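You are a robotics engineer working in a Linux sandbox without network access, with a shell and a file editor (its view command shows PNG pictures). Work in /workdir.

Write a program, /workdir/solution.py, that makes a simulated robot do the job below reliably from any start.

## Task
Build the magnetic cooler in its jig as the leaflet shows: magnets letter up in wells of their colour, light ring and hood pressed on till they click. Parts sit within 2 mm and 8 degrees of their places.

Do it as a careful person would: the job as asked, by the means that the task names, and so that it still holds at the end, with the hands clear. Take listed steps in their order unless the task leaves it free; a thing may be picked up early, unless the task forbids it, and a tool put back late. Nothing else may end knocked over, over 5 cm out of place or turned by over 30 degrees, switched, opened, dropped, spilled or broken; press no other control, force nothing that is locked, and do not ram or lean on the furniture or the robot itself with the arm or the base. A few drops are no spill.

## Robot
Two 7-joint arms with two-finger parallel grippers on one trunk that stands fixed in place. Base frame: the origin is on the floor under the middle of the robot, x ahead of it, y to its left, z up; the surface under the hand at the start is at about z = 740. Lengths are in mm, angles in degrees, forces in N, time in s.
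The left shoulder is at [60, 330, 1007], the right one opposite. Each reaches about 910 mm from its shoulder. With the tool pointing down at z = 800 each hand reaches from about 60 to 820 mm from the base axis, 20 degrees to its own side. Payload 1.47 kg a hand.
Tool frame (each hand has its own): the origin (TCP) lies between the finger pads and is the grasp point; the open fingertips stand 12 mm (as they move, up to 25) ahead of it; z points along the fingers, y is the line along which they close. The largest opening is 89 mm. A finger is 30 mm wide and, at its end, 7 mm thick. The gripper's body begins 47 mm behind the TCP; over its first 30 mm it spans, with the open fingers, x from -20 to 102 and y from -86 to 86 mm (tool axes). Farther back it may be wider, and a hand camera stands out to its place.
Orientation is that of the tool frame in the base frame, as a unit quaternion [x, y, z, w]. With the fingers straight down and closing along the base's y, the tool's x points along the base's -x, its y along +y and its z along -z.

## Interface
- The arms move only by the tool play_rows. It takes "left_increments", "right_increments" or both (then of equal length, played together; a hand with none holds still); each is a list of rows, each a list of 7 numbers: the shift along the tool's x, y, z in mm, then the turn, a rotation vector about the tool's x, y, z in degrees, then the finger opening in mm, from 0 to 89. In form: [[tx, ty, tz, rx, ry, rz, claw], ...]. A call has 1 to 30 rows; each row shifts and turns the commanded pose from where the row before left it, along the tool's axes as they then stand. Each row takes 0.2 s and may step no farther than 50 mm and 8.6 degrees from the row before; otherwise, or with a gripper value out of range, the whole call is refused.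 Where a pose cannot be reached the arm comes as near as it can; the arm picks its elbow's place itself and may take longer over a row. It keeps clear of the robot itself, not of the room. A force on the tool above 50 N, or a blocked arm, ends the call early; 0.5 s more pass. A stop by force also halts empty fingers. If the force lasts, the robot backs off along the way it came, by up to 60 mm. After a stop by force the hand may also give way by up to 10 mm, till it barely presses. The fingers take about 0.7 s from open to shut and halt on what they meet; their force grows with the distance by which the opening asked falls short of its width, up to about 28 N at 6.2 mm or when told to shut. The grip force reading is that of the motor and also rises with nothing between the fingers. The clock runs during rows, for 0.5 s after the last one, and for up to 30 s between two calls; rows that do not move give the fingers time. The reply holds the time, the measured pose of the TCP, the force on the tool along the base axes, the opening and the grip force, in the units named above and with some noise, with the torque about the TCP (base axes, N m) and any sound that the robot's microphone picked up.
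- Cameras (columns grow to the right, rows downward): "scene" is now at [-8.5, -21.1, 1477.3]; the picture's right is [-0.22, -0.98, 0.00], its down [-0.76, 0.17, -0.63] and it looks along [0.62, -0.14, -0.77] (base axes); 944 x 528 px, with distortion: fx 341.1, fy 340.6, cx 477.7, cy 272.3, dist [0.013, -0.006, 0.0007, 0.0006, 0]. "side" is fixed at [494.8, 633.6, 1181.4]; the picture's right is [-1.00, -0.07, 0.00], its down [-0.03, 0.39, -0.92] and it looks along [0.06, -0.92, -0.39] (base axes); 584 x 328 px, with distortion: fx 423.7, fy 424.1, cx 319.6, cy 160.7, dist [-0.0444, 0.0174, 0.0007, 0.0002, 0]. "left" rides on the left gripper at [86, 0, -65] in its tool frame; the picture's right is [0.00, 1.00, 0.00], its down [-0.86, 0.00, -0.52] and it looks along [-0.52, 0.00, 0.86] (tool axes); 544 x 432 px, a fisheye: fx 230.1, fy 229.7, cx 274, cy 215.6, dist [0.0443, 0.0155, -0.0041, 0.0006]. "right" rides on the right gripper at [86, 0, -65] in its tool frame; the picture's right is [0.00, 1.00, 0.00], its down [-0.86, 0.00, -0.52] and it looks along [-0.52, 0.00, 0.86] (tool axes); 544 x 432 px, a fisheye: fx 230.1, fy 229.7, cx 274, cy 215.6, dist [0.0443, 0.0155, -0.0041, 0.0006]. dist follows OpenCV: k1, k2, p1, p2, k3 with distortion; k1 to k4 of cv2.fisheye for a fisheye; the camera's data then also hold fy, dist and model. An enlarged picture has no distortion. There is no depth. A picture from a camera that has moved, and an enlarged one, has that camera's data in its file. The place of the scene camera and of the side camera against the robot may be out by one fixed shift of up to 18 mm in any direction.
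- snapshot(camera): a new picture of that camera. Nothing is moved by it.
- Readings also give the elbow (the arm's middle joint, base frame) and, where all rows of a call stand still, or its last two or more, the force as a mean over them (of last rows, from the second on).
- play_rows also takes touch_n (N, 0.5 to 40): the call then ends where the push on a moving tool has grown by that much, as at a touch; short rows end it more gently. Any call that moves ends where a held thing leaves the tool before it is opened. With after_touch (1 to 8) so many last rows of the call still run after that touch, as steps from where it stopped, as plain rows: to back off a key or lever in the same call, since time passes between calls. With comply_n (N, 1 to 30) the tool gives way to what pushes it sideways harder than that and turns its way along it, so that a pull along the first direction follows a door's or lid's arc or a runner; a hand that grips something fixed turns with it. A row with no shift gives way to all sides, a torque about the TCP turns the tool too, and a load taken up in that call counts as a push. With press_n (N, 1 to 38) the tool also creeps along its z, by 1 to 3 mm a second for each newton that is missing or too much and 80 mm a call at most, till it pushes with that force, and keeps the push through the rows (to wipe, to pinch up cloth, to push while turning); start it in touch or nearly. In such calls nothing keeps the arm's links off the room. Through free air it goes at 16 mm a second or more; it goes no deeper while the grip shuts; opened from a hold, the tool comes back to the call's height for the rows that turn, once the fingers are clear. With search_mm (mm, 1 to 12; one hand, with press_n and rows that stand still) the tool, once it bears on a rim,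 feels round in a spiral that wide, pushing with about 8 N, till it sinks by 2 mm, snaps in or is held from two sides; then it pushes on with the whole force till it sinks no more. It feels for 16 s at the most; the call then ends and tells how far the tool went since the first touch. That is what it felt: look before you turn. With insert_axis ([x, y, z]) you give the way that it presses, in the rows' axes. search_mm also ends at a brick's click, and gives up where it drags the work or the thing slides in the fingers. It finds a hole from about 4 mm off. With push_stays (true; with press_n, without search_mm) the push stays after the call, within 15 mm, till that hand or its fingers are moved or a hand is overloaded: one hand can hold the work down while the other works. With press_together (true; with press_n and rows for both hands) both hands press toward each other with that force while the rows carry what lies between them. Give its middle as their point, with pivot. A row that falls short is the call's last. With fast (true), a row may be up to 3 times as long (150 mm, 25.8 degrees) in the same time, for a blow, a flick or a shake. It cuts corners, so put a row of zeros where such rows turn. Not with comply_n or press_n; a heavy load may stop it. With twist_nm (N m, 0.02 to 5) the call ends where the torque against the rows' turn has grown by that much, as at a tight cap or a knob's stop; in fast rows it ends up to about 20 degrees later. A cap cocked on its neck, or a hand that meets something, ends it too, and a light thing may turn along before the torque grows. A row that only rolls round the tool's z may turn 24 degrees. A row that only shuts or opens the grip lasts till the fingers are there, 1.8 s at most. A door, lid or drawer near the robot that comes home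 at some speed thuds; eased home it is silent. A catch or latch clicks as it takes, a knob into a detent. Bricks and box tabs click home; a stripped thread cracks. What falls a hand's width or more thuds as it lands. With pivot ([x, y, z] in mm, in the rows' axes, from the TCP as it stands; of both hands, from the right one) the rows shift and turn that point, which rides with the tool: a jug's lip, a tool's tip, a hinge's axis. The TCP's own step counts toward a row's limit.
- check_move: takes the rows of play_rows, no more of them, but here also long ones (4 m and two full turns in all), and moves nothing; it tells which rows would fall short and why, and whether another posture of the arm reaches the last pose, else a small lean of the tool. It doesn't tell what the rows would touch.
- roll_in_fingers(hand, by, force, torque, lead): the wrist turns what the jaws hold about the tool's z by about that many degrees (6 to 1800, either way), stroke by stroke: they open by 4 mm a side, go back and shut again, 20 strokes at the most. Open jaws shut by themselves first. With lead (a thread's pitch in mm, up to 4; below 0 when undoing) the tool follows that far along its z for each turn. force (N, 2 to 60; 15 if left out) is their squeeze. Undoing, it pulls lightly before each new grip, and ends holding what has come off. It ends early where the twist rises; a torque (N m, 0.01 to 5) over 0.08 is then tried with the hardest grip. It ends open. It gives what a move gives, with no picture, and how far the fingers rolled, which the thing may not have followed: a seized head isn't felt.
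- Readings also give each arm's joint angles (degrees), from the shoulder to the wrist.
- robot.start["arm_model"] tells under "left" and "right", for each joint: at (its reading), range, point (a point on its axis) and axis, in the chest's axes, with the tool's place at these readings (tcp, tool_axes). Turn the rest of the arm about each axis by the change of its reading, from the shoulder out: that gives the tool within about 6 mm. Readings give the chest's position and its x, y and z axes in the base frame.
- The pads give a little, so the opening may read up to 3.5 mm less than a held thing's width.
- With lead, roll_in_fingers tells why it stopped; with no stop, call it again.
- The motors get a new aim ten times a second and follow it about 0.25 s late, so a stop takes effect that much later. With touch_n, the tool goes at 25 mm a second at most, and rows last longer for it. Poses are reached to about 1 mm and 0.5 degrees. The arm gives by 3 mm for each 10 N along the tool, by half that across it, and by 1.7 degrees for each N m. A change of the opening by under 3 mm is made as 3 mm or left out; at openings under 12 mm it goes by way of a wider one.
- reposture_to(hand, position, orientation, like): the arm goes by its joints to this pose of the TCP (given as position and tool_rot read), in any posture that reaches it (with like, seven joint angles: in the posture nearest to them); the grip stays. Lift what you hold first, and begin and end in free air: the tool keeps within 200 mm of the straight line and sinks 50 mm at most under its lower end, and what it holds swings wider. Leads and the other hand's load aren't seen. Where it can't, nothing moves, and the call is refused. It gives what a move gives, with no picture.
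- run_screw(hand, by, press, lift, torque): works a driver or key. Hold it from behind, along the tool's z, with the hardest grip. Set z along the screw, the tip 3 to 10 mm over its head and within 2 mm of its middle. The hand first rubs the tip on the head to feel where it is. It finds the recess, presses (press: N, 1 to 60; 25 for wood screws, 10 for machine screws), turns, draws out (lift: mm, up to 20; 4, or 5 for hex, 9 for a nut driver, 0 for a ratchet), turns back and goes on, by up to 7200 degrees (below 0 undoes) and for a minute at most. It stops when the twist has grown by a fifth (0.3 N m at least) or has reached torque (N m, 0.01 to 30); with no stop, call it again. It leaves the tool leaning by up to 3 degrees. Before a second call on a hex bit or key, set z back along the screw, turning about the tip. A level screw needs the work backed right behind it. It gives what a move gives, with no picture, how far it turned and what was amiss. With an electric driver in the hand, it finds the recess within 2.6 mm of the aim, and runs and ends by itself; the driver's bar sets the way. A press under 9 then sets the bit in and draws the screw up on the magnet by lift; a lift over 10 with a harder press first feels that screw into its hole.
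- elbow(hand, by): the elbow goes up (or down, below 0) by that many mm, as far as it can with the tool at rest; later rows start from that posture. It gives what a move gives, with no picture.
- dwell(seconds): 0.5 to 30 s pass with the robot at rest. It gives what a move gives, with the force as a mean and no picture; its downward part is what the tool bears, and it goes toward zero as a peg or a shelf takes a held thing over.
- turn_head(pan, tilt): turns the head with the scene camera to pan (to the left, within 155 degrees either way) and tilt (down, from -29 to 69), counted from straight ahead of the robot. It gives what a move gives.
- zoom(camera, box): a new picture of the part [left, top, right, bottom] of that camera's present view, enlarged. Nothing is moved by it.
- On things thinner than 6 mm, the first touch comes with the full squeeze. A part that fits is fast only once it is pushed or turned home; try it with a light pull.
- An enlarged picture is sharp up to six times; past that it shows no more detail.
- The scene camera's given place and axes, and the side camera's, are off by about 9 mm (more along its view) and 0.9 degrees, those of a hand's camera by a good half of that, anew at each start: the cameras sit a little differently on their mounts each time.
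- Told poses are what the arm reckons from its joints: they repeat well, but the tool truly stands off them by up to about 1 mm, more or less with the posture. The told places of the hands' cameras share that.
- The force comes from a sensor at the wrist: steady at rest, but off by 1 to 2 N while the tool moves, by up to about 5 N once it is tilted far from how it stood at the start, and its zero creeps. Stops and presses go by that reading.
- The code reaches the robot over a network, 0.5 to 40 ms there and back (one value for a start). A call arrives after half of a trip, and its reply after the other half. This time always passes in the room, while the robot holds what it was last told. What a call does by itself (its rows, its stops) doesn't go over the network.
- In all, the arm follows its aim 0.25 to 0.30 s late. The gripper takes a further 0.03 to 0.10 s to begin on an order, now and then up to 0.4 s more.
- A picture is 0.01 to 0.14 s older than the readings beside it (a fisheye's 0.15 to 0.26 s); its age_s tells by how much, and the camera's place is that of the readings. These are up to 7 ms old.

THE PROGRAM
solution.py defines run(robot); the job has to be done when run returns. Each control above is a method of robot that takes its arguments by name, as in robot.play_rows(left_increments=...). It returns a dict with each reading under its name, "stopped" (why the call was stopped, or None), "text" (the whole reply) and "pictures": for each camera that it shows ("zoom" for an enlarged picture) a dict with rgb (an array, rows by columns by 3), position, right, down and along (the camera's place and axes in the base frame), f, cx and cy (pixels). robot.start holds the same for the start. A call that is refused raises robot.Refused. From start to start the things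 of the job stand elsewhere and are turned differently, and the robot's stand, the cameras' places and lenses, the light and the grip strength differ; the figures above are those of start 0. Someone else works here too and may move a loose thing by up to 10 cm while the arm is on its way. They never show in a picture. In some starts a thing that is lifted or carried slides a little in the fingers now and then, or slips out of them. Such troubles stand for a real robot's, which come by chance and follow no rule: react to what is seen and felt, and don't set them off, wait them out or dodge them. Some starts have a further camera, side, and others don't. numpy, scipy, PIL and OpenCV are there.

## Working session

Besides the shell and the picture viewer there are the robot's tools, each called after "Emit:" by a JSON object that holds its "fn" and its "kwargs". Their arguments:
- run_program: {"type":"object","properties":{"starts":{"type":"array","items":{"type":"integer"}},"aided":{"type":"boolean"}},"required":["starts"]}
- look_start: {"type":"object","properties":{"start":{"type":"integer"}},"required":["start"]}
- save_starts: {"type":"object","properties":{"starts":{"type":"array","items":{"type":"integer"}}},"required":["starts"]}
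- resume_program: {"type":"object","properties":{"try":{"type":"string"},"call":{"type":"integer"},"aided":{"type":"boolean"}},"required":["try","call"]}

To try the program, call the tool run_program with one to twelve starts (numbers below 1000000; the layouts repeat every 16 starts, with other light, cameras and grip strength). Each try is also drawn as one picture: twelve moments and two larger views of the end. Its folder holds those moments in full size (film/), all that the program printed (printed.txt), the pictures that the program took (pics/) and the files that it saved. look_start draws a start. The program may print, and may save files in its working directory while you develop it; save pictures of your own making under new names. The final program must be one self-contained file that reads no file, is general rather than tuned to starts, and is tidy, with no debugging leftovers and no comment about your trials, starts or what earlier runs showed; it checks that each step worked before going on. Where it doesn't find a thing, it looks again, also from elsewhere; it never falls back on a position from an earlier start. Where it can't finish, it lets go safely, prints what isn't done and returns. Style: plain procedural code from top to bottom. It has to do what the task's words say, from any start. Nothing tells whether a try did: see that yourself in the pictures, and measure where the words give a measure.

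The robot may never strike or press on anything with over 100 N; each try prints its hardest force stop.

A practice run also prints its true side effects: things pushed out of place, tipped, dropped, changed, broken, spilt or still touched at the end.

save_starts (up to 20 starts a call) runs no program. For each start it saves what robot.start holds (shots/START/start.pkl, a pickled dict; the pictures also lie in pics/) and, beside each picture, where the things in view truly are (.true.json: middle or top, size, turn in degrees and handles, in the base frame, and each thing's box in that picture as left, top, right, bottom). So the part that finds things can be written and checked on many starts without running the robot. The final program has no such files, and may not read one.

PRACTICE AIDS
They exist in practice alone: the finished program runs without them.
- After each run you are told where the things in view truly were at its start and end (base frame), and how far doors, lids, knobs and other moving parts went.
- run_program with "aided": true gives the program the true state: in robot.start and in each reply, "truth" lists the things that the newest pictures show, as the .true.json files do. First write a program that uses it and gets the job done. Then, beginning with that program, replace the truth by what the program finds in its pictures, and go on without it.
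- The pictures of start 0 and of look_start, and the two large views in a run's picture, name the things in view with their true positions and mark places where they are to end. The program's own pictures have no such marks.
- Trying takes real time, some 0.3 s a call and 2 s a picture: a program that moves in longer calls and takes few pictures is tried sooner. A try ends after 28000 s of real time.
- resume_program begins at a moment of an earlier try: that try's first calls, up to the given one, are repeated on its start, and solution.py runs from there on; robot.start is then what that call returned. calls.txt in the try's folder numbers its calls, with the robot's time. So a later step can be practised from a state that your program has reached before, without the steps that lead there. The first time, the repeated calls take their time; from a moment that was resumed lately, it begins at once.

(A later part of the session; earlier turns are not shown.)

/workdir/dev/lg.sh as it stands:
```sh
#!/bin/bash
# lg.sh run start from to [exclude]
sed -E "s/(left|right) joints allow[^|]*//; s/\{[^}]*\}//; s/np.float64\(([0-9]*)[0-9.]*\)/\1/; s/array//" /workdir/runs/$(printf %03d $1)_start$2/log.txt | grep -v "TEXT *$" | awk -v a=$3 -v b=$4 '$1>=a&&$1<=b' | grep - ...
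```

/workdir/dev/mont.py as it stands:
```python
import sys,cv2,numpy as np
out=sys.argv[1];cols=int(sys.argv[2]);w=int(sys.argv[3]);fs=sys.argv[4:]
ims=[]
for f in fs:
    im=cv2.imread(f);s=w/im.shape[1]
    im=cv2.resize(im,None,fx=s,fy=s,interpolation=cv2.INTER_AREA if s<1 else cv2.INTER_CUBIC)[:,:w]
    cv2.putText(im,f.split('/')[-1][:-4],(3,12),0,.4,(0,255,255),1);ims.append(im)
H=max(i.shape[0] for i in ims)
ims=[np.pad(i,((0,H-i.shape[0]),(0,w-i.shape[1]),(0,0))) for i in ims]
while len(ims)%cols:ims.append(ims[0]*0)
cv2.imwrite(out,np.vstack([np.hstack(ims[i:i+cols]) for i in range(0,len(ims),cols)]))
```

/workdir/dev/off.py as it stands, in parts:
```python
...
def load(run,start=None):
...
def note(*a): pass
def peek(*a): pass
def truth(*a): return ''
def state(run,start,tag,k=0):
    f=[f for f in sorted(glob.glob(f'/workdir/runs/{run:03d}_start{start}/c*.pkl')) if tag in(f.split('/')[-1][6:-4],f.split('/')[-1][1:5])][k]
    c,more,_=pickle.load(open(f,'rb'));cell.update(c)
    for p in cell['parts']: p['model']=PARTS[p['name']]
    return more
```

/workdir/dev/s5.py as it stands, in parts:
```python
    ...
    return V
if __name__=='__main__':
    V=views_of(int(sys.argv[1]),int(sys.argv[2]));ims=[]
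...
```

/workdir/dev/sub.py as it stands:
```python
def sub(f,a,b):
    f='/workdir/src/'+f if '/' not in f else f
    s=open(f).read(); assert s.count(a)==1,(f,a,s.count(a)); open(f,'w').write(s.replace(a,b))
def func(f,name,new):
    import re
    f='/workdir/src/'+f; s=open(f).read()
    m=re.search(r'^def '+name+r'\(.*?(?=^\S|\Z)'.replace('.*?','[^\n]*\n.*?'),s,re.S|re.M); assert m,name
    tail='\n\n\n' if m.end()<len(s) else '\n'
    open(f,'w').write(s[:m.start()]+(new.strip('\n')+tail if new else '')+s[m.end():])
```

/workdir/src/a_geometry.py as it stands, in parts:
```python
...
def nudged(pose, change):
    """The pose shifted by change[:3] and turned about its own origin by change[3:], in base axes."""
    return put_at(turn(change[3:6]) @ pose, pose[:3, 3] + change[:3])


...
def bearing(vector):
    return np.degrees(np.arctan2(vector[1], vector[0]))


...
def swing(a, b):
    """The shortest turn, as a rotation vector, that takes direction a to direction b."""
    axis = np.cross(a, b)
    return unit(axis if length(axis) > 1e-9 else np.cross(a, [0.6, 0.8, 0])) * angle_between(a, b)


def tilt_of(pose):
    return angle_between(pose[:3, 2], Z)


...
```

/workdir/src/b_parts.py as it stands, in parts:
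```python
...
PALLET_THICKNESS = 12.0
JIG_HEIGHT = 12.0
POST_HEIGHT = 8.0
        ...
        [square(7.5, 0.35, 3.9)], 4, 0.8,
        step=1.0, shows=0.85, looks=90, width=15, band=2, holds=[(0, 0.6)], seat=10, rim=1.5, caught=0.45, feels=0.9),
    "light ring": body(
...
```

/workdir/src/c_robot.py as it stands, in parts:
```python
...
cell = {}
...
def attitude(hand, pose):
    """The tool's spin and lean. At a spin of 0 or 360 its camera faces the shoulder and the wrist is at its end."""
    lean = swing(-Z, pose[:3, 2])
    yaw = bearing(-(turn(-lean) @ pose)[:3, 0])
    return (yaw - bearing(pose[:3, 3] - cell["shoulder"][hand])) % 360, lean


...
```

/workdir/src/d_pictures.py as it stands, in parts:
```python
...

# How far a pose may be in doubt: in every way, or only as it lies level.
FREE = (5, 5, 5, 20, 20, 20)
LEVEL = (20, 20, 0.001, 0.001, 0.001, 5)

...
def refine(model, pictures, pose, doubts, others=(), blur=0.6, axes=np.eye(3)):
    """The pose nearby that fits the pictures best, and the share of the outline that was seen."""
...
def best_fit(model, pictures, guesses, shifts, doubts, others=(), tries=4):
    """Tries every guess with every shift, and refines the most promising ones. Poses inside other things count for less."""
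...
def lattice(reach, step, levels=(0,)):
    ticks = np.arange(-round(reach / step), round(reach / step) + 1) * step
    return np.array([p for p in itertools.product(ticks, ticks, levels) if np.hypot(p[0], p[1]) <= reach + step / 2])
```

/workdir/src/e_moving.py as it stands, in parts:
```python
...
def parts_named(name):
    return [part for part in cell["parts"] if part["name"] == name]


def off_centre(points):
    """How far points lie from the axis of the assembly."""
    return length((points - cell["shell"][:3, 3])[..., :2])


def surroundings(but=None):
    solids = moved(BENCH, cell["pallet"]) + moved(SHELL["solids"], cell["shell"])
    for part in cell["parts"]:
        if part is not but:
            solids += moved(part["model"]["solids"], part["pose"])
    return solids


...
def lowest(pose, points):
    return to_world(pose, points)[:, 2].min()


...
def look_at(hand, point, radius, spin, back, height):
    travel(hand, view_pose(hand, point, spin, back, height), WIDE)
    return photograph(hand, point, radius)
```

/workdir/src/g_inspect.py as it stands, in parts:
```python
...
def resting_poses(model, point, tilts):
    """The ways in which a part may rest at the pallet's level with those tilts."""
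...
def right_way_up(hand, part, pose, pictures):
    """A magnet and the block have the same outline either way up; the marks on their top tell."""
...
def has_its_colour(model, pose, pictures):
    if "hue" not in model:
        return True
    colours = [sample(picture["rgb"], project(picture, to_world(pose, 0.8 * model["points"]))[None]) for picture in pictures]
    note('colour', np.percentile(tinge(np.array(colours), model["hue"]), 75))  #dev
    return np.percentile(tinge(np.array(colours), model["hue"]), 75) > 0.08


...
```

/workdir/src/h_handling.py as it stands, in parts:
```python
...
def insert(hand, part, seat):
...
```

```bash
cd /workdir; for s in 1 2 12; do echo == $s; bash dev/lg.sh 22 $s 0 9999 | grep "TROUBLE\|AT SEAT\|TEXT" | head -40; done
```

```text
== 1
 140.0 AT SEAT red magnet [-0.23 -0.16 0.29 -4.54 1.75 0.86] False
 168.0 TEXT stopped in row 9 (right hand): the held thing left the tool; the commanded pose is now the measured one
 168.0 TROUBLE the right arm was stopped (stopped in row 9 (right hand): the held thing left the tool; the commanded pose is now the measured one)
 175.6 AT SEAT red magnet [-0.58 0.19 0.02 -0.59 0.09 0.56] False
 233.3 AT SEAT red magnet [0.01 -0.05 0.37 0.31 3.51 -0.01] False
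 263.8 TEXT stopped in row 10 (right hand): the held thing left the tool; the commanded pose is now the measured one
 263.8 TROUBLE the right arm was stopped (stopped in row 10 (right hand): the held thing left the tool; the commanded pose is now the measured one)
 271.4 AT SEAT red magnet [-0.16 -0.11 0.59 0.28 -0.36 0.26] False
 325.2 AT SEAT red magnet [0.12 -0.81 -0.17 -6.35 -0.8 0.02] False
 350.4 TEXT stopped in row 9 (right hand): the held thing left the tool; the commanded pose is now the measured one
 350.4 TROUBLE the right arm was stopped (stopped in row 9 (right hand): the held thing left the tool; the commanded pose is now the measured one)
 357.1 AT SEAT red magnet [0.13 -0.47 -0.11 -0.4 0.05 0.82] False
 387.8 TROUBLE the blue magnet wasn't where it was last seen
 456.3 AT SEAT blue magnet [0.12 0.36 -0.12 -0.01 -0.18 0.83] False
 508.0 AT SEAT blue magnet [0.1 -0.28 0.51 -1.51 -1.95 0.1 ] False
 561.1 AT SEAT blue magnet [-0.14 -0.41 0.06 -0.69 -0.23 -0.13] False
 620.9 AT SEAT copper block [0.61 0. 1.76 -0.03 12.1 -0.27] False
 653.8 AT SEAT copper block [0.53 0.08 1.84 2.69 8.82 0.2 ] False
 678.2 TEXT stopped in row 8 (right hand): the held thing left the tool; the commanded pose is now the measured one
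 678.2 TROUBLE the right arm was stopped (stopped in row 8 (right hand): the held thing left the tool; the commanded pose is now the measured one)
 684.7 AT SEAT copper block [-0.07 0.13 0.15 0. 0.84 0.25] False
 700.6 TEXT stopped in row 4 (right hand): the held thing left the tool; the commanded pose is now the measured one
 700.6 TROUBLE the right arm didn't get to its goal (stopped in row 4 (right hand): the held thing left the tool; the commanded pose is now the measured one)
 707.9 TROUBLE the right hand can't get at the cooling tile
 736.9 TROUBLE the left hand can't get at the cooling tile
 751.8 TROUBLE the right hand can't get at the cooling tile
 759.6 TROUBLE the right hand can't get at the cooling tile
 777.1 TROUBLE the left hand can't get at the cooling tile
 790.3 TROUBLE the right hand can't get at the cooling tile
 803.7 TROUBLE the left hand can't get at the cooling tile
 816.8 TROUBLE the right hand can't get at the cooling tile
 826.2 TROUBLE the right hand can't get at the cooling tile
 841.5 TROUBLE the left hand can't get at the cooling tile
 854.4 TROUBLE the right hand can't get at the cooling tile
 868.0 TROUBLE the left hand can't get at the cooling tile
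 883.7 TROUBLE the right hand can't get at the cooling tile
 891.6 TROUBLE the right hand can't get at the cooling tile
 906.0 TROUBLE the left hand can't get at the cooling tile
 920.0 TROUBLE the right hand can't get at the cooling tile
 929.2 TROUBLE the right hand can't get at the cooling tile
== 2
 134.2 AT SEAT red magnet [0.14 -0.31 -0.22 -0.02 0.02 -0.2 ] False
 187.2 AT SEAT red magnet [-0.27 -0.07 0.15 4.22 -2.94 -1.74] False
 215.6 TEXT stopped in row 9 (left hand): the held thing left the tool; the commanded pose is now the measured one
 215.6 TROUBLE the left arm was stopped (stopped in row 9 (left hand): the held thing left the tool; the commanded pose is now the measured one)
 222.7 AT SEAT red magnet [-0.57 -0.04 0.25 0.14 0.54 -1.51] False
 274.4 AT SEAT red magnet [-0.08 -0.52 0.31 -0.17 -0.1 -0.26] False
 327.4 AT SEAT blue magnet [-0.09 0.43 -0.21 -0.05 -0.06 -0.5 ] False
 382.7 AT SEAT blue magnet [-0.22 -0.34 -0.22 -2.98 4.56 -0.25] False
 419.3 TEXT stopped in row 9 (left hand): the held thing left the tool; the commanded pose is now the measured one
 419.3 TROUBLE the left arm was stopped (stopped in row 9 (left hand): the held thing left the tool; the commanded pose is now the measured one)
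 426.7 AT SEAT blue magnet [-0.1 0.17 0.45 -0.32 -0.6 -0.56] False
 483.1 AT SEAT blue magnet [-0.4 0.42 0.03 -0.09 0.29 -0.46] False
 547.0 AT SEAT copper block [-0.57 -0.08 1.53 0.25 -12.53 0.17] False
 563.3 TEXT stopped in row 6 (left hand): the held thing left the tool; the commanded pose is now the measured one
 563.3 TROUBLE the left arm was stopped (stopped in row 6 (left hand): the held thing left the tool; the commanded pose is now the measured one)
 570.5 AT SEAT copper block [0.02 -0.14 -0.15 -0.5 0.34 -0.02] False
 608.4 TROUBLE the left hand can't get at the cooling tile
 616.2 TROUBLE the left hand can't get at the cooling tile
 628.7 TROUBLE the right hand can't get at the cooling tile
 638.1 TROUBLE the right hand can't get at the cooling tile
 648.9 TROUBLE the right hand can't get at the cooling tile
 659.1 TROUBLE the right hand can't get at the cooling tile
 668.2 TROUBLE the right hand can't get at the cooling tile
 680.9 TROUBLE the left hand can't get at the cooling tile
 689.5 TROUBLE the left hand can't get at the cooling tile
 697.6 TROUBLE the left hand can't get at the cooling tile
 712.2 TROUBLE the right hand can't get at the cooling tile
 719.8 TROUBLE the right hand can't get at the cooling tile
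 732.4 TROUBLE the left hand can't get at the cooling tile
 742.2 TROUBLE the left hand can't get at the cooling tile
 750.8 TROUBLE the left hand can't get at the cooling tile
 764.9 TROUBLE the right hand can't get at the cooling tile
 774.8 TROUBLE the right hand can't get at the cooling tile
 788.0 TROUBLE the left hand can't get at the cooling tile
 796.2 TROUBLE the left hand can't get at the cooling tile
 804.5 TROUBLE the left hand can't get at the cooling tile
 817.0 TROUBLE the right hand can't get at the cooling tile
 826.1 TROUBLE the right hand can't get at the cooling tile
 837.0 TROUBLE the right hand can't get at the cooling tile
== 12
 133.3 AT SEAT red magnet [-0.06 0.06 0.32 -0.04 0.25 -0.17] False
 233.3 AT SEAT red magnet [0.22 0.16 0.13 0.19 -0.08 0.73] False
 333.2 AT SEAT red magnet [-0.04 -0.06 -0.34 -1.14 -0.03 0.84] False
 388.8 AT SEAT blue magnet [-0.14 0.67 0.18 0.53 -0.06 0.09] False
 448.5 AT SEAT blue magnet [0.11 0.01 -0.09 0.2 -0.21 0. ] False
 509.4 AT SEAT blue magnet [-0.34 -0.12 -0.06 -0.3 0.45 -0.66] False
 563.5 AT SEAT copper block [0.03 -0.05 -0.06 0.28 0.28 0.21] False
 596.3 TROUBLE the right hand can't get at the cooling tile
 606.4 TROUBLE the right hand can't get at the cooling tile
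 619.6 TROUBLE the left hand can't get at the cooling tile
 632.7 TROUBLE the right hand can't get at the cooling tile
 644.5 TROUBLE the right hand can't get at the cooling tile
 653.1 TROUBLE the right hand can't get at the cooling tile
 662.2 TROUBLE the right hand can't get at the cooling tile
 677.1 TROUBLE the left hand can't get at the cooling tile
 690.1 TROUBLE the right hand can't get at the cooling tile
 700.8 TROUBLE the right hand can't get at the cooling tile
 715.5 TROUBLE the left hand can't get at the cooling tile
 730.4 TROUBLE the right hand can't get at the cooling tile
 745.7 TROUBLE the left hand can't get at the cooling tile
 761.5 TROUBLE the right hand can't get at the cooling tile
 769.3 TROUBLE the right hand can't get at the cooling tile
 784.1 TROUBLE the left hand can't get at the cooling tile
 797.9 TROUBLE the right hand can't get at the cooling tile
 812.1 TROUBLE the left hand can't get at the cooling tile
 825.1 TROUBLE the right hand can't get at the cooling tile
 834.0 TROUBLE the right hand can't get at the cooling tile
 848.1 TROUBLE the left hand can't get at the cooling tile
 863.0 TROUBLE the right hand can't get at the cooling tile
 871.1 TROUBLE the right hand can't get at the cooling tile
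```

```bash
cd /workdir; X="steady\|mount \| cal \|marked\|colour\|fitted\|TEXT"; bash dev/lg.sh 22 1 105 176 "$X"; echo; bash dev/lg.sh 22 1 360 392 "$X" | head -5; echo;  bash dev/lg.sh 22 1 690 710 "$X"; echo == 2; bash dev/lg.sh 22 2 575 610 "$X"; echo == 12;  bash dev/lg.sh 22 12 570 600 "$X"; bash dev/lg.sh 22 12 135 235 "$X\|bear"
```

```text
 106.5 pick right red magnet 0.76 [-0.06 0.01 0.01 -0. -0.02 0. ] [-0. 0. 24.92] (255, ([-0.09, 0.12, 0. ]))
 111.0 closed 12.0 19.4 [-0.1 0. 0.6]
 117.2 held 0.53 [-0.44 -0.63 -0.12 -0.04 -0.2 0. ] 12.0
 117.2 assembly 0.68 [0.74 0.45 0.06 0.05]
 122.1 bear [509.3 -119.9 799.1] [0.1 0. 0. ] 12.0
 123.2 bear [510.1 -119.9 798. ] [0.3 0. -0.2] 12.0
 124.4 bear [510.3 -119.7 797.2] [-0.1 -0.2 0.4] 12.0
 125.6 bear [510.2 -119.8 796.8] [-0.5 -0.1 2. ] 12.0
 126.6 bear [510. -120.1 796.5] [-0.8 -0.1 2.5] 12.0
 127.5 bear [509.3 -120.4 794.6] [0.1 0.1 -0.2] 12.0
 128.7 bear [509.5 -120.1 793.6] [0.1 0. -0.2] 12.0
 129.9 bear [509.7 -120. 793.6] [0.2 -0.3 2.3] 12.0
 130.8 bear [509.7 -120. 793.6] [0.4 0.1 2.4] 12.0
 131.8 bear [509.8 -120. 793.5] [-0.6 -0.2 4.7] 12.0
 131.8 feel_in [-0.48 -0.48] True -0.48 [-0.6 -0.2 4.7] 12.0
 131.8 insert red magnet 0 [0.47 0.33 -0.48 -0.01 0.01 -0.18] T[509.0, -120.0, 769.0] T0 Y-80.0 [764.0, 774.0]
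 140.0 inspect right red magnet [0.5 0.51 0.52] [509.07 -120.47 769.85] 5.2 T[509.0, -120.0, 769.0] T0 Y-80.0 [764.0, 774.0]
 140.0 assembly 0.64 [0.49 0.17 0.55 -0.42]
 140.0 AT SEAT red magnet [-0.23 -0.16 0.29 -4.54 1.75 0.86] False
 156.5 bear [509.5 -120.8 802.6] [-0.2 0.2 0.3] 0.8
 157.7 bear [509.3 -120.7 801.5] [-0.3 0. 0. ] 0.8
 158.9 bear [509.6 -120.7 800.5] [-0.2 0. 0.4] 0.8
 160.0 bear [509.2 -120.6 799.6] [0. -0.3 0.2] 0.8
 161.2 bear [509.4 -120.7 798.9] [-0.2 -0.1 0.4] 0.8
 162.9 bear [509.8 -120.4 798.5] [0.2 0. 2.7] 0.0
 163.9 bear [509.8 -120.4 798.5] [-1.4 -0.8 5.1] 0.0
 165.1 bear [509.9 -120.4 798.4] [-2.1 -1.2 7.3] 0.0
 166.0 bear [509.8 -120.4 798.4] [-1.4 -1.8 8.2] 0.0
 166.0 feel_in [-0.01 -0.01] True -0.11 [-1.4 -1.8 8.2] 0.0
 168.0 TROUBLE the right arm was stopped (stopped in row 9 (right hand): the held thing left the tool; the commanded pose is now the measured one)
 175.6 inspect right red magnet [0.54 0.55 0.55] [508.82 -120.01 768.7 ] 0.79 T[509.0, -120.0, 769.0] T0 Y-80.0 [764.0, 774.0]
 175.6 assembly 0.58 [0.13 0.09 -0.29 -0.05]
 175.6 AT SEAT red magnet [-0.58 0.19 0.02 -0.59 0.09 0.56] False

 371.4 inspect right blue magnet [0.04 0.04 0.15] [473.76 -110.05 763.53] 79.33 T[509.0, -120.0, 769.0] T0 Y-80.0 [764.0, 774.0]
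 387.8 found ring fan 0.63/0.02 [403. -370. 760.]
 387.8 found grille hood 0.43/0.36 [608. -365. 780.]
 387.8 found light ring 0.35/0.12 [366. -224. 764.]
 387.8 found heat sink 0.38/0.07 [450. -291. 773.]

 691.6 inspect right cooling tile [0.66 0.91] [554.71 -0.15 762.11] 0.16 T[555.0, 0.0, 762.0] T0 Y-90.0 [760.0, 764.0]
 691.6 plan_moving 26.31 [-0. 0. 23.68] 15 4 0 (56, ([-0.16, 0.04, 0. ])) 0.0
 693.6 pick right cooling tile 0.91 [0.41 -0.17 0.01 0.03 0.01 -0.03] [-0. 0. 23.68] (56, ([-0.18, 0.03, 0. ]))
 698.0 closed 14.8 20.8 [0. -0.1 0.8]
 700.6 TROUBLE the right arm didn't get to its goal (stopped in row 4 (right hand): the held thing left the tool; the commanded pose is now the measured one)
 707.9 inspect right cooling tile [0.35 0.34 0.53] [526.19 -7.59 746.33] 37.17 T[523.0, 5.0, 754.0] T0 Y-159.0 [752.0, 756.0]
 707.9 TROUBLE the right hand can't get at the cooling tile
== 2
 578.0 inspect left cooling tile [0.65 0.92] [554.6 100.02 762.38] 0.24 T[555.0, 100.0, 762.0] T0 Y-90.0 [760.0, 764.0]
 578.0 plan_moving 26.28 [-0. 0. 23.68] 15 4 0 (115, ([-0.24, -0. , 0. ])) 0.0
 585.2 pick left cooling tile 0.92 [0.25 -0.12 0. 0.04 0. 0.02] [-0. 0. 23.68] (115, ([-0.22, -0.01, 0. ]))
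 592.6 closed 14.7 20.0 [0.6 -0.3 -0.1]
 608.4 inspect left cooling tile [0.88] [424.63 13.9 753.86] 1.15 T[425.0, 14.0, 754.0] T0 Y-86.0 [752.0, 756.0]
 608.4 TROUBLE the left hand can't get at the cooling tile
== 12
 571.3 inspect right cooling tile [0.59 0.92] [654.74 0.24 762.18] 0.13 T[655.0, 0.0, 762.0] T0 Y-90.0 [760.0, 764.0]
 571.3 plan_moving 26.37 [-0. 0. 23.68] 15 4 0 (151, ([-0.09, 0.1 , 0. ])) 0.0
 575.4 pick right cooling tile 0.92 [0.31 0.05 0.01 -0.01 0.02 -0.01] [-0. 0. 23.68] (151, ([-0.08, 0.06, 0. ]))
 579.5 closed 14.9 16.9 [0. 0. 0.1]
 596.3 inspect right cooling tile [0.89] [525.07 -84.04 753.97] 1.2 T[525.0, -84.0, 754.0] T0 Y-17.0 [752.0, 756.0]
 596.3 TROUBLE the right hand can't get at the cooling tile
 156.8 inspect left red magnet [0.81] [735.94 68.13 757.21] 0.07 T[736.0, 68.0, 757.0] T0 Y-32.0 [752.0, 762.0]
 156.8 plan_moving 17.09 [12. 0. 21.62] 12 4 -10 (50, ([4.87, -8.68, 0. ])) 0.0
 160.9 pick left red magnet 0.77 [0.03 0.02 -0.02 -0.01 0.04 -0. ] [12. 0. 21.62] (50, ([4.88, -8.65, 0. ]))
 166.8 closed 12.1 16.7 [-0.1 -0.1 0.2]
 189.4 inspect right red magnet [0.86] [540.68 -53.64 756.93] 0.07 T[540.0, -54.0, 757.0] T0 Y35.0 [752.0, 762.0]
 191.9 pick right red magnet 0.85 [-0.13 0.26 0. 0. -0.01 0. ] [0. 0. 24.92] (284, ([-0.07, -0.02, 0. ]))
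 199.2 closed 12.1 18.2 [-0.3 -0.2 0.1]
 205.4 held 0.63 [0.55 -0.48 0.2 0.07 0.12 0. ] 12.1
 205.4 assembly 0.74 [0.21 0.38 0.21 -0.08]
 225.2 feel_in [3.06 0.06] True 0.06 [-1.4 -1. 4.4] 12.1
 225.2 insert red magnet 0 [-0.39 -0.02 0.06 0.04 -0.07 0.02] T[610.0, -120.0, 769.0] T0 Y20.0 [764.0, 774.0]
 233.3 inspect right red magnet [0.57 0.57 0.58] [609.66 -119.26 768.87] 0.08 T[610.0, -120.0, 769.0] T0 Y20.0 [764.0, 774.0]
 233.3 assembly 0.67 [-0.07 -0.14 -0.07 -0.2 ]
 233.3 AT SEAT red magnet [0.22 0.16 0.13 0.19 -0.08 0.73] False
```

```bash
cd /workdir; X="steady\|mount \| cal \|marked\|colour\|fitted\|TEXT"; bash dev/lg.sh 22 1 565 686 "$X\|bear"; echo; bash dev/lg.sh 22 2 490 571 "$X"|grep -v "bear.* 0\.[08]$"; echo;  bash dev/lg.sh 22 12 515 564 "$X\|bear"; for s in 2 7 12; do grep -a -B4 "insert cooling" runs/019_start$s/log.txt | cut -c1-170; done; grep -h fitted runs/022_start1/log.txt | tail -6
```

```text
 577.1 inspect right copper block [-0.12 0.58] [380.98 121.49 759.01] 3.77 T[381.0, 121.0, 759.0] T5 Y132.0 [752.0, 766.0]
 580.7 pick right copper block 0.54 [0.35 -0.4 -0.04 -0.08 -0.08 -0.13] [0. -0. 26.95] (78, ([3.24, -1.84, 0. ]))
 586.5 closed 17.9 23.0 [0. 0.2 0.4]
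 594.0 held 0.56 [0.42 -0.79 0.1 -0.42 3.46 0.84] 17.9
 594.0 assembly 0.48 [0.28 0.38 0.16 -0.11]
 614.2 feel_in [4.18 4.08 3.58 3.18 3.18] True 3.18 [-0.9 -2. 3.8] 17.9
 614.2 insert copper block 0 [1.58 -0.21 3.18 -0.25 0.06 -0.23] T[525.0, -130.0, 772.0] T1 Y91.0 [766.0, 779.0]
 620.9 inspect right copper block [0.6] [525.5 -130.46 771.3 ] 12.14 T[525.0, -130.0, 771.0] T12 Y90.0 [764.0, 779.0]
 620.9 assembly 0.45 [0.5 -0.51 -0.21 0.02]
 620.9 AT SEAT copper block [0.61 0. 1.76 -0.03 12.1 -0.27] False
 646.1 feel_in [3.39 3.39 2.99 2.79 2.89 2.79 2.79 2.69 2.59] True 2.29 [-1.4 -0.5 9. ] 2.0
 653.8 inspect right copper block [0.62] [524.9 -130. 771.59] 9.23 T[525.0, -130.0, 771.0] T10 Y91.0 [764.0, 779.0]
 653.8 assembly 0.43 [-0.52 0.38 0. 0.33]
 653.8 AT SEAT copper block [0.53 0.08 1.84 2.69 8.82 0.2 ] False
 676.4 feel_in [3.09 2.19 -0.41] True -0.41 [-2.6 -1.1 7.7] 0.0
 678.2 TROUBLE the right arm was stopped (stopped in row 8 (right hand): the held thing left the tool; the commanded pose is now the measured one)
 684.7 inspect right copper block [0.63] [524.36 -129.82 769.97] 0.87 T[524.0, -130.0, 770.0] T0 Y91.0 [764.0, 775.0]
 684.7 assembly 0.44 [0.06 0.12 0.07 -0.03]
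 684.7 AT SEAT copper block [-0.07 0.13 0.15 0. 0.84 0.25] False

 498.2 inspect left copper block [0.64] [550.4 136.9 757.43] 5.37 T[551.0, 137.0, 758.0] T0 Y-106.0 [752.0, 763.0]
 500.1 pick left copper block 0.57 [0.12 0.1 -0.02 0.07 -0.08 -0.25] [0. -0. 26.95] (275, ([-4.67, 2.69, 0. ]))
 507.3 closed 17.9 28.4 [0.6 -0.1 0.3]
 515.1 held 0.55 [-0.79 -0.24 -0.02 -0.2 2.31 0.45] 17.9
 515.1 assembly 0.48 [-0.08 -0.02 0.34 -0.23]
 526.7 bear [525.6 -30.7 800.8] [0.1 -0.1 0.1] 17.9
 527.9 bear [525.5 -30.7 800. ] [0.8 0.1 0.2] 17.9
 529.0 bear [525.7 -30.9 799.6] [-0.2 0.7 2.9] 17.9
 540.3 bear [525.5 -31.2 799.7] [0. 0.3 4.9] 17.9
 540.3 feel_in [3.78 3.78 3.88 3.88 3.98 3.78 3.98 3.88 3.88] False 3.88 [0. 0.3 4.9] 17.9
 540.3 insert copper block 0 [-0.36 -0.42 3.88 -0.02 -0.21 -0.09] T[525.0, -31.0, 774.0] T3 Y-179.0 [767.0, 780.0]
 547.0 inspect left copper block [0.6] [523.88 -30.38 771.46] 12.43 T[524.0, -31.0, 771.0] T12 Y-180.0 [764.0, 779.0]
 547.0 assembly 0.41 [0.14 0.19 0.6 0.24]
 547.0 AT SEAT copper block [-0.57 -0.08 1.53 0.25 -12.53 0.17] False
 553.1 bear [524.6 -30.4 806. ] [0.4 0. 0. ] 2.6
 554.2 bear [524.5 -30.3 804.9] [0.4 0.2 0.1] 2.6
 555.4 bear [524.6 -30. 804. ] [0.5 -0.3 0.4] 2.6
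 556.6 bear [524.6 -30.6 803.3] [0.3 -0.1 1.2] 1.9
 563.3 TROUBLE the left arm was stopped (stopped in row 6 (left hand): the held thing left the tool; the commanded pose is now the measured one)
 570.5 inspect left copper block [0.64] [524.69 -30.72 769.95] 0.71 T[525.0, -31.0, 770.0] T0 Y180.0 [764.0, 775.0]
 570.5 assembly 0.41 [0.22 -0.28 0.77 -0.4 ]
 570.5 AT SEAT copper block [0.02 -0.14 -0.15 -0.5 0.34 -0.02] False

 525.7 inspect right copper block [0.64] [604.88 77.29 758.24] 0.85 T[605.0, 77.0, 758.0] T0 Y-174.0 [752.0, 763.0]
 528.1 pick right copper block 0.65 [-0.21 -0.27 -0.01 0.01 0.04 -0.16] [0. -0. 26.95] (59, ([0.16, -0.85, 0. ]))
 533.6 closed 18.0 19.3 [0.1 0.1 0. ]
 540.4 held 0.63 [-1.14 -0.46 0.01 -0.25 -0.73 0. ] 18.0
 540.4 assembly 0.59 [0.16 0.02 -0.04 0.07]
 556.3 feel_in [4. 3.6 3.6 2.8 2.8] True 2.8 [-1.1 -2.1 4.6] 18.0
 556.3 insert copper block 0 [0.6 -1.11 2.8 0.01 0.18 -0.31] T[625.0, -131.0, 772.0] T1 Y-179.0 [766.0, 778.0]
 563.5 inspect right copper block [0.67] [625.1 -130.48 770.23] 0.38 T[625.0, -131.0, 770.0] T0 Y-179.0 [764.0, 775.0]
 563.5 assembly 0.4 [-0.28 -0.86 0.67 0.01]
 563.5 AT SEAT copper block [0.03 -0.05 -0.06 0.28 0.28 0.21] False
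 466.2   free 0.74 [ 1.97 -0.4  -1.86  0.2   1.64 -0.09]
 466.2   assembly 0.5 [ 1.14 -1.    0.84]
 468.1    TEXT {'touch_n': 4} left joints allow a turn about the tool's z of: [150.0, -270.0]
 469.6    TEXT {'touch_n': 5} left joints allow a turn about the tool's z of: [150.0, -270.0]
 469.6   insert cooling tile 0 [ 0.57 -0.18  0.48  0.01 -0.14  0.31] [ 0.2 -0.6  2.3] TRUE cooling tile [526.0, 19.0, 776.0] T1 Y-90.0 [774.0, 779.0]
 552.9    steady [ 0.29 -0.21  0.37] [-0.1 -0.1  0.1]
 553.9    TEXT {'touch_n': 3} right joints allow a turn about the tool's z of: [90.0, -310.0]
 553.9    steady [ 0.29  0.89 -0.73] [ 0.3 -0.1 -0.1]
 555.5    TEXT {'touch_n': 5} right joints allow a turn about the tool's z of: [90.0, -310.0]
 555.5   insert cooling tile 0 [ 0.41  0.11 -0.17 -0.03 -0.    0.1 ] [ 0.2 -0.2  0.2] TRUE cooling tile [625.0, -129.0, 777.0] T1 Y-89.0 [775.0, 779.0]
 684.7   fitted red magnet 0.57 [0.55 0.01 0.07] 0.44
 684.7   fitted red magnet 0.59 [ 0.1  -0.39  0.01] 1.19
 684.7   fitted red magnet 0.58 [-0.43  0.25 -0.21] 0.37
 684.7   fitted blue magnet 0.63 [-0.02 -0.23 -0.02] 0.96
 684.7   fitted blue magnet 0.58 [ 0.2   0.37 -0.09] 0.83
 684.7   fitted blue magnet 0.61 [ 0.11  0.5  -0.28] 0.21
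```

```bash
cd /workdir; rm -f /tmp/a.png; python3 dev/mont.py /tmp/a.png 4 360 runs/022_start2/k049[78]*block.jpg runs/022_start2/k0500*pick.jpg runs/022_start2/k0515*held.jpg runs/022_start1/k0577*block.jpg runs/022_start1/k0580*pick.jpg runs/022_start1/k059[34]*held.jpg runs/022_start12/k0525*block.jpg runs/022_start12/k0540*.jpg
```

```text
(no output)
```

View /tmp/a.png

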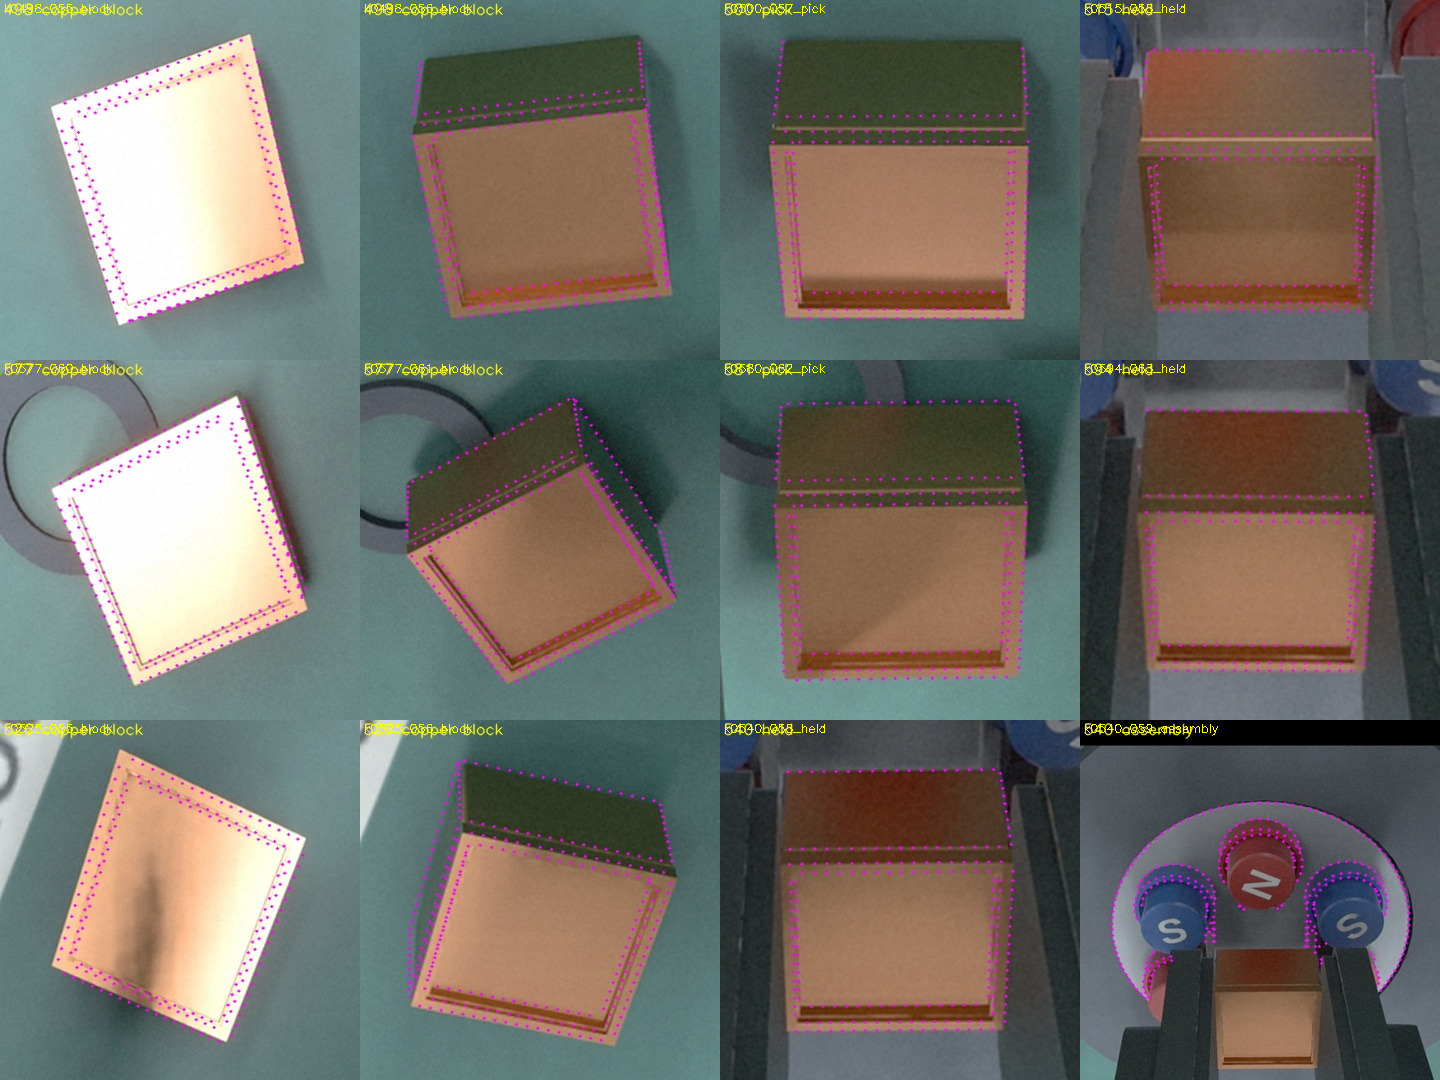

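```bash
cd /workdir && python3 - <<'E'
import sys; sys.path.insert(0,'dev')
from sub import *
func('g_inspect.py','inspect','''
def locate(part, pictures, reach):
    """The part's pose in close pictures, looked for that far round its noted place, and the share that was seen."""
    model, point, others = part["model"], part["pose"][:3, 3], surroundings(part)
    nearby = lattice(3, 0.75, np.arange(-3, 4))
    fits = [best_fit(model, pictures, [part["pose"]], nearby, FREE, others, 2)]
    levels = [-PALLET_THICKNESS, 0, POST_HEIGHT]
    if off_centre(point) < 50:
        foot = lowest(part["pose"], model["points"]) - cell["pallet"][2, 3]
        reach, levels = 9, np.arange(JIG_HEIGHT, max(foot, JIG_HEIGHT + model["seat"]) + 10, 1.5)[-14:]
    for tilts in ([0], range(10, 91, 10) if model["width"] < 20 else range(8, 50, 8)):
        if max(seen for _, seen in fits) < 0.85 * model["shows"]:
            fits.append(best_fit(model, pictures, resting_poses(model, point, tilts),
                                 lattice(reach, model["step"], levels), FREE, others, 3 + len(tilts)))
    pose, seen = max(fits, key=lambda fit: fit[1])
    o = [tilt_of(pose), *[f[1] for f in fits]]  #dev
    # A slight tilt is believed only if it fits clearly better than none.
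    if tilt_of(pose) < 10:
        upright = nudged(pose, np.r_[0, 0, 0, swing(pose[:3, 2], Z)])
        level = best_fit(model, pictures, [upright], nearby / 2, UPRIGHT, others, 3)
        o += [level[1]]  #dev
        if level[1] > seen - 0.025:
            pose, seen = level
    cell['o'] = np.array(o)  #dev
    return pose, seen


def inspect(hand, part, luck):
    """Measures a part's pose from two close views. Tells the pictures if it is there."""
    model, point, others = part["model"], part["pose"][:3, 3], surroundings(part)
    reach, pictures = 8 + model["width"] / 3, []
    middle, radius = point, model["width"] / 2 + reach + 3
    if off_centre(point) < 27:
        middle, radius = np.r_[cell["shell"][:2, 3], point[2]], 38
    spin = attitude(hand, cell["aim"][hand])[0] + luck * cell["dice"].uniform(-70, 70)
    for back, height in ((86, 70), (0, 60)):
        pictures.append(look_at(hand, middle, radius, spin, back, height))
        spin = attitude(hand, cell["aim"][hand])[0]
    pose, seen = locate(part, pictures, reach)
    note('inspect', hand, part['name'], cell['o'], pose[:3, 3], tilt_of(pose), truth(pose))  #dev
    peek(pictures, model, pose, others, part['name'])  #dev
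    enough = 0.45 if off_centre(pose[:3, 3]) < 27 else 0.72 - 0.07 * luck
    if seen < enough * model["shows"] or not has_its_colour(model, pose, pictures):
        return None
    if model.get("marked"):
        righted = right_way_up(hand, part, pose, pictures)
        if righted is not pose:
            pose, _ = refine(model, pictures, righted, FREE, others)
    part["pose"] = pose
    return pictures
''')
sub('d_pictures.py','''# How far a pose may be in doubt: in every way, or only as it lies level.
FREE = (5, 5, 5, 20, 20, 20)
''','''# How far a pose may be in doubt: in every way, as it stands upright, or as it does so at a known level.
FREE = (5, 5, 5, 20, 20, 20)
UPRIGHT = (5, 5, 5, 0.001, 0.001, 20)
''')
sub('b_parts.py','seat=10, rim=1.5, caught=0.45, feels=0.9','seat=10, rim=1.5, caught=0.45, drops=0.9, feels=0.9')
E
cat > dev/i1.py <<'E'
# i1.py RUN NAMEREGEX START...: re-runs locate on logged inspections
exec(open('off.py').read())
run=int(sys.argv[1])
def inspections(run,start,pat):
    L,pic=load(run,start);C=sorted(glob.glob(f'/workdir/runs/{run:03d}_start{start}/c*.pkl'))
    for l in L:
        m=re.match(r' *([\d.]+) inspect (\w+) (\w+ \w+) .*?(TRUE.*|no truth|)$',l)
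        if m and re.search(pat,l):
            t=float(m[1]);f=[c for c in C if int(c.split('/')[-1][1:5])<t][-1];state(run,start,f.split('/')[-1][1:5])
            part=min((p for p in parts_named(m[3]) if not p['fitted']),key=lambda p:off_centre(p['pose'][:3,3]))
            yield t,m[2],part,[pic(t-.3,m[2],k) for k in(-1,0)],re.sub('TRUE [a-z ]*','',m[4])
if __name__=='__main__':
  for start in sys.argv[3:]:
    for t,h,part,pics,tr in inspections(run,start,sys.argv[2]):
        t0=time.time();pose,seen=locate(part,pics,8+part['model']['width']/3)
        print(start,t,part['name'][:6],cell['o'],pose[:3,3].round(1),round(tilt_of(pose),1),round(bearing(pose[:3,0])%90),tr[:36],round(time.time()-t0))
E
cd dev; python3 i1.py 22 "copper|red mag" 1 2 | sed 's/  */ /g'
```

```text
1 104.3 red ma [0.14 0.81 0.82] [ 522.2 -202. 757.2] 0.0 90 [522.0, -202.0, 757.0] T0 Y-94.0 [75 0
1 140.0 red ma [5.2 0.5 0.51 0.52 0.55] [ 509.1 -120.1 770.2] 0.0 30 [509.0, -120.0, 769.0] T0 Y-80.0 [76 8
1 175.6 red ma [0.79 0.54 0.55 0.55 0.53] [ 508.9 -119.9 768.9] 0.0 90 [509.0, -120.0, 769.0] T0 Y-80.0 [76 8
1 188.6 red ma [0.2 0.79 0.79] [ 636.1 -176.9 757.6] 0.0 1 [636.0, -177.0, 757.0] T0 Y68.0 [752 0
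1 233.3 red ma [4.8 0.5 0.49 0.5 0.53] [ 542.7 -120.7 769.8] 0.0 74 [543.0, -121.0, 769.0] T0 Y81.0 [764 8
1 271.4 red ma [0.59 0.57 0.56 0.57 0.56] [ 541.9 -120.7 769.6] 0.0 30 [542.0, -121.0, 769.0] T0 Y81.0 [764 9
1 284.7 red ma [0.21 0.84 0.84] [426.2 28.9 757.3] 0.0 90 [426.0, 29.0, 757.0] T0 Y-80.0 [752. 0
1 325.2 red ma [5.27 0.49 0.49 0.49 0.53] [ 526. -149.3 769.9] 0.0 29 [526.0, -149.0, 769.0] T0 Y-97.0 [76 9
1 357.1 red ma [0.53 0.53 0.55 0.55 0.56] [ 525.8 -149.5 769.6] 0.0 30 [526.0, -149.0, 769.0] T0 Y-97.0 [76 8
1 577.1 copper [ 3.77 -0.12 0.58 0.51] [381. 121.5 759. ] 3.8 43 [381.0, 121.0, 759.0] T5 Y132.0 [752 1
1 620.9 copper [12.14 0.6 ] [ 525.5 -130.5 771.3] 12.1 0 [525.0, -130.0, 771.0] T12 Y90.0 [76 0
1 653.8 copper [9.23 0.62 0.39] [ 524.9 -130. 771.6] 9.2 1 [525.0, -130.0, 771.0] T10 Y91.0 [76 0
1 684.7 copper [0.87 0.63 0.63] [ 524.4 -129.8 770. ] 0.0 1 [524.0, -130.0, 770.0] T0 Y91.0 [764 0
2 97.9 red ma [0.33 0.83 0.83] [545.9 43.9 756.9] 0.0 0 [546.0, 44.0, 757.0] T0 Y60.0 [752.0 0
2 134.2 red ma [0.81 0.6 0.62 0.61 0.6 ] [540.9 -21.2 769. ] 0.0 0 [541.0, -21.0, 769.0] T0 Y59.0 [764. 8
2 146.7 red ma [0.17 0.89 0.89] [ 385.3 -102.9 756.6] 0.0 90 [385.0, -103.0, 757.0] T0 Y51.0 [752 0
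2 187.2 red ma [0.34 0.5 0.54 0.56 0.59] [507.1 -21.8 769.3] 0.0 60 [507.0, -22.0, 769.0] T0 Y80.0 [764. 8
2 222.7 red ma [0.63 0.65 0.65 0.66 0.64] [507. -21.5 768.8] 0.0 60 [507.0, -21.0, 769.0] T0 Y80.0 [764. 9
2 235.7 red ma [0.21 0.9 0.9 ] [366.9 -51.1 756.7] 0.0 0 [367.0, -51.0, 757.0] T0 Y-178.0 [75 0
2 274.4 red ma [0.31 0.61 0.62 0.66 0.65] [524.6 -50.3 768.7] 0.0 90 [525.0, -50.0, 769.0] T0 Y-102.0 [76 8
2 498.2 copper [5.37 0.64 0.64] [550.6 137.2 757.6] 0.0 74 [551.0, 137.0, 758.0] T0 Y-106.0 [75 0
2 547.0 copper [12.43 0.6 ] [523.9 -30.4 771.5] 12.4 1 [524.0, -31.0, 771.0] T12 Y-180.0 [7 0
2 570.5 copper [0.71 0.64 0.63] [524.8 -30.6 770.2] 0.0 90 [525.0, -31.0, 770.0] T0 Y180.0 [764 0
```

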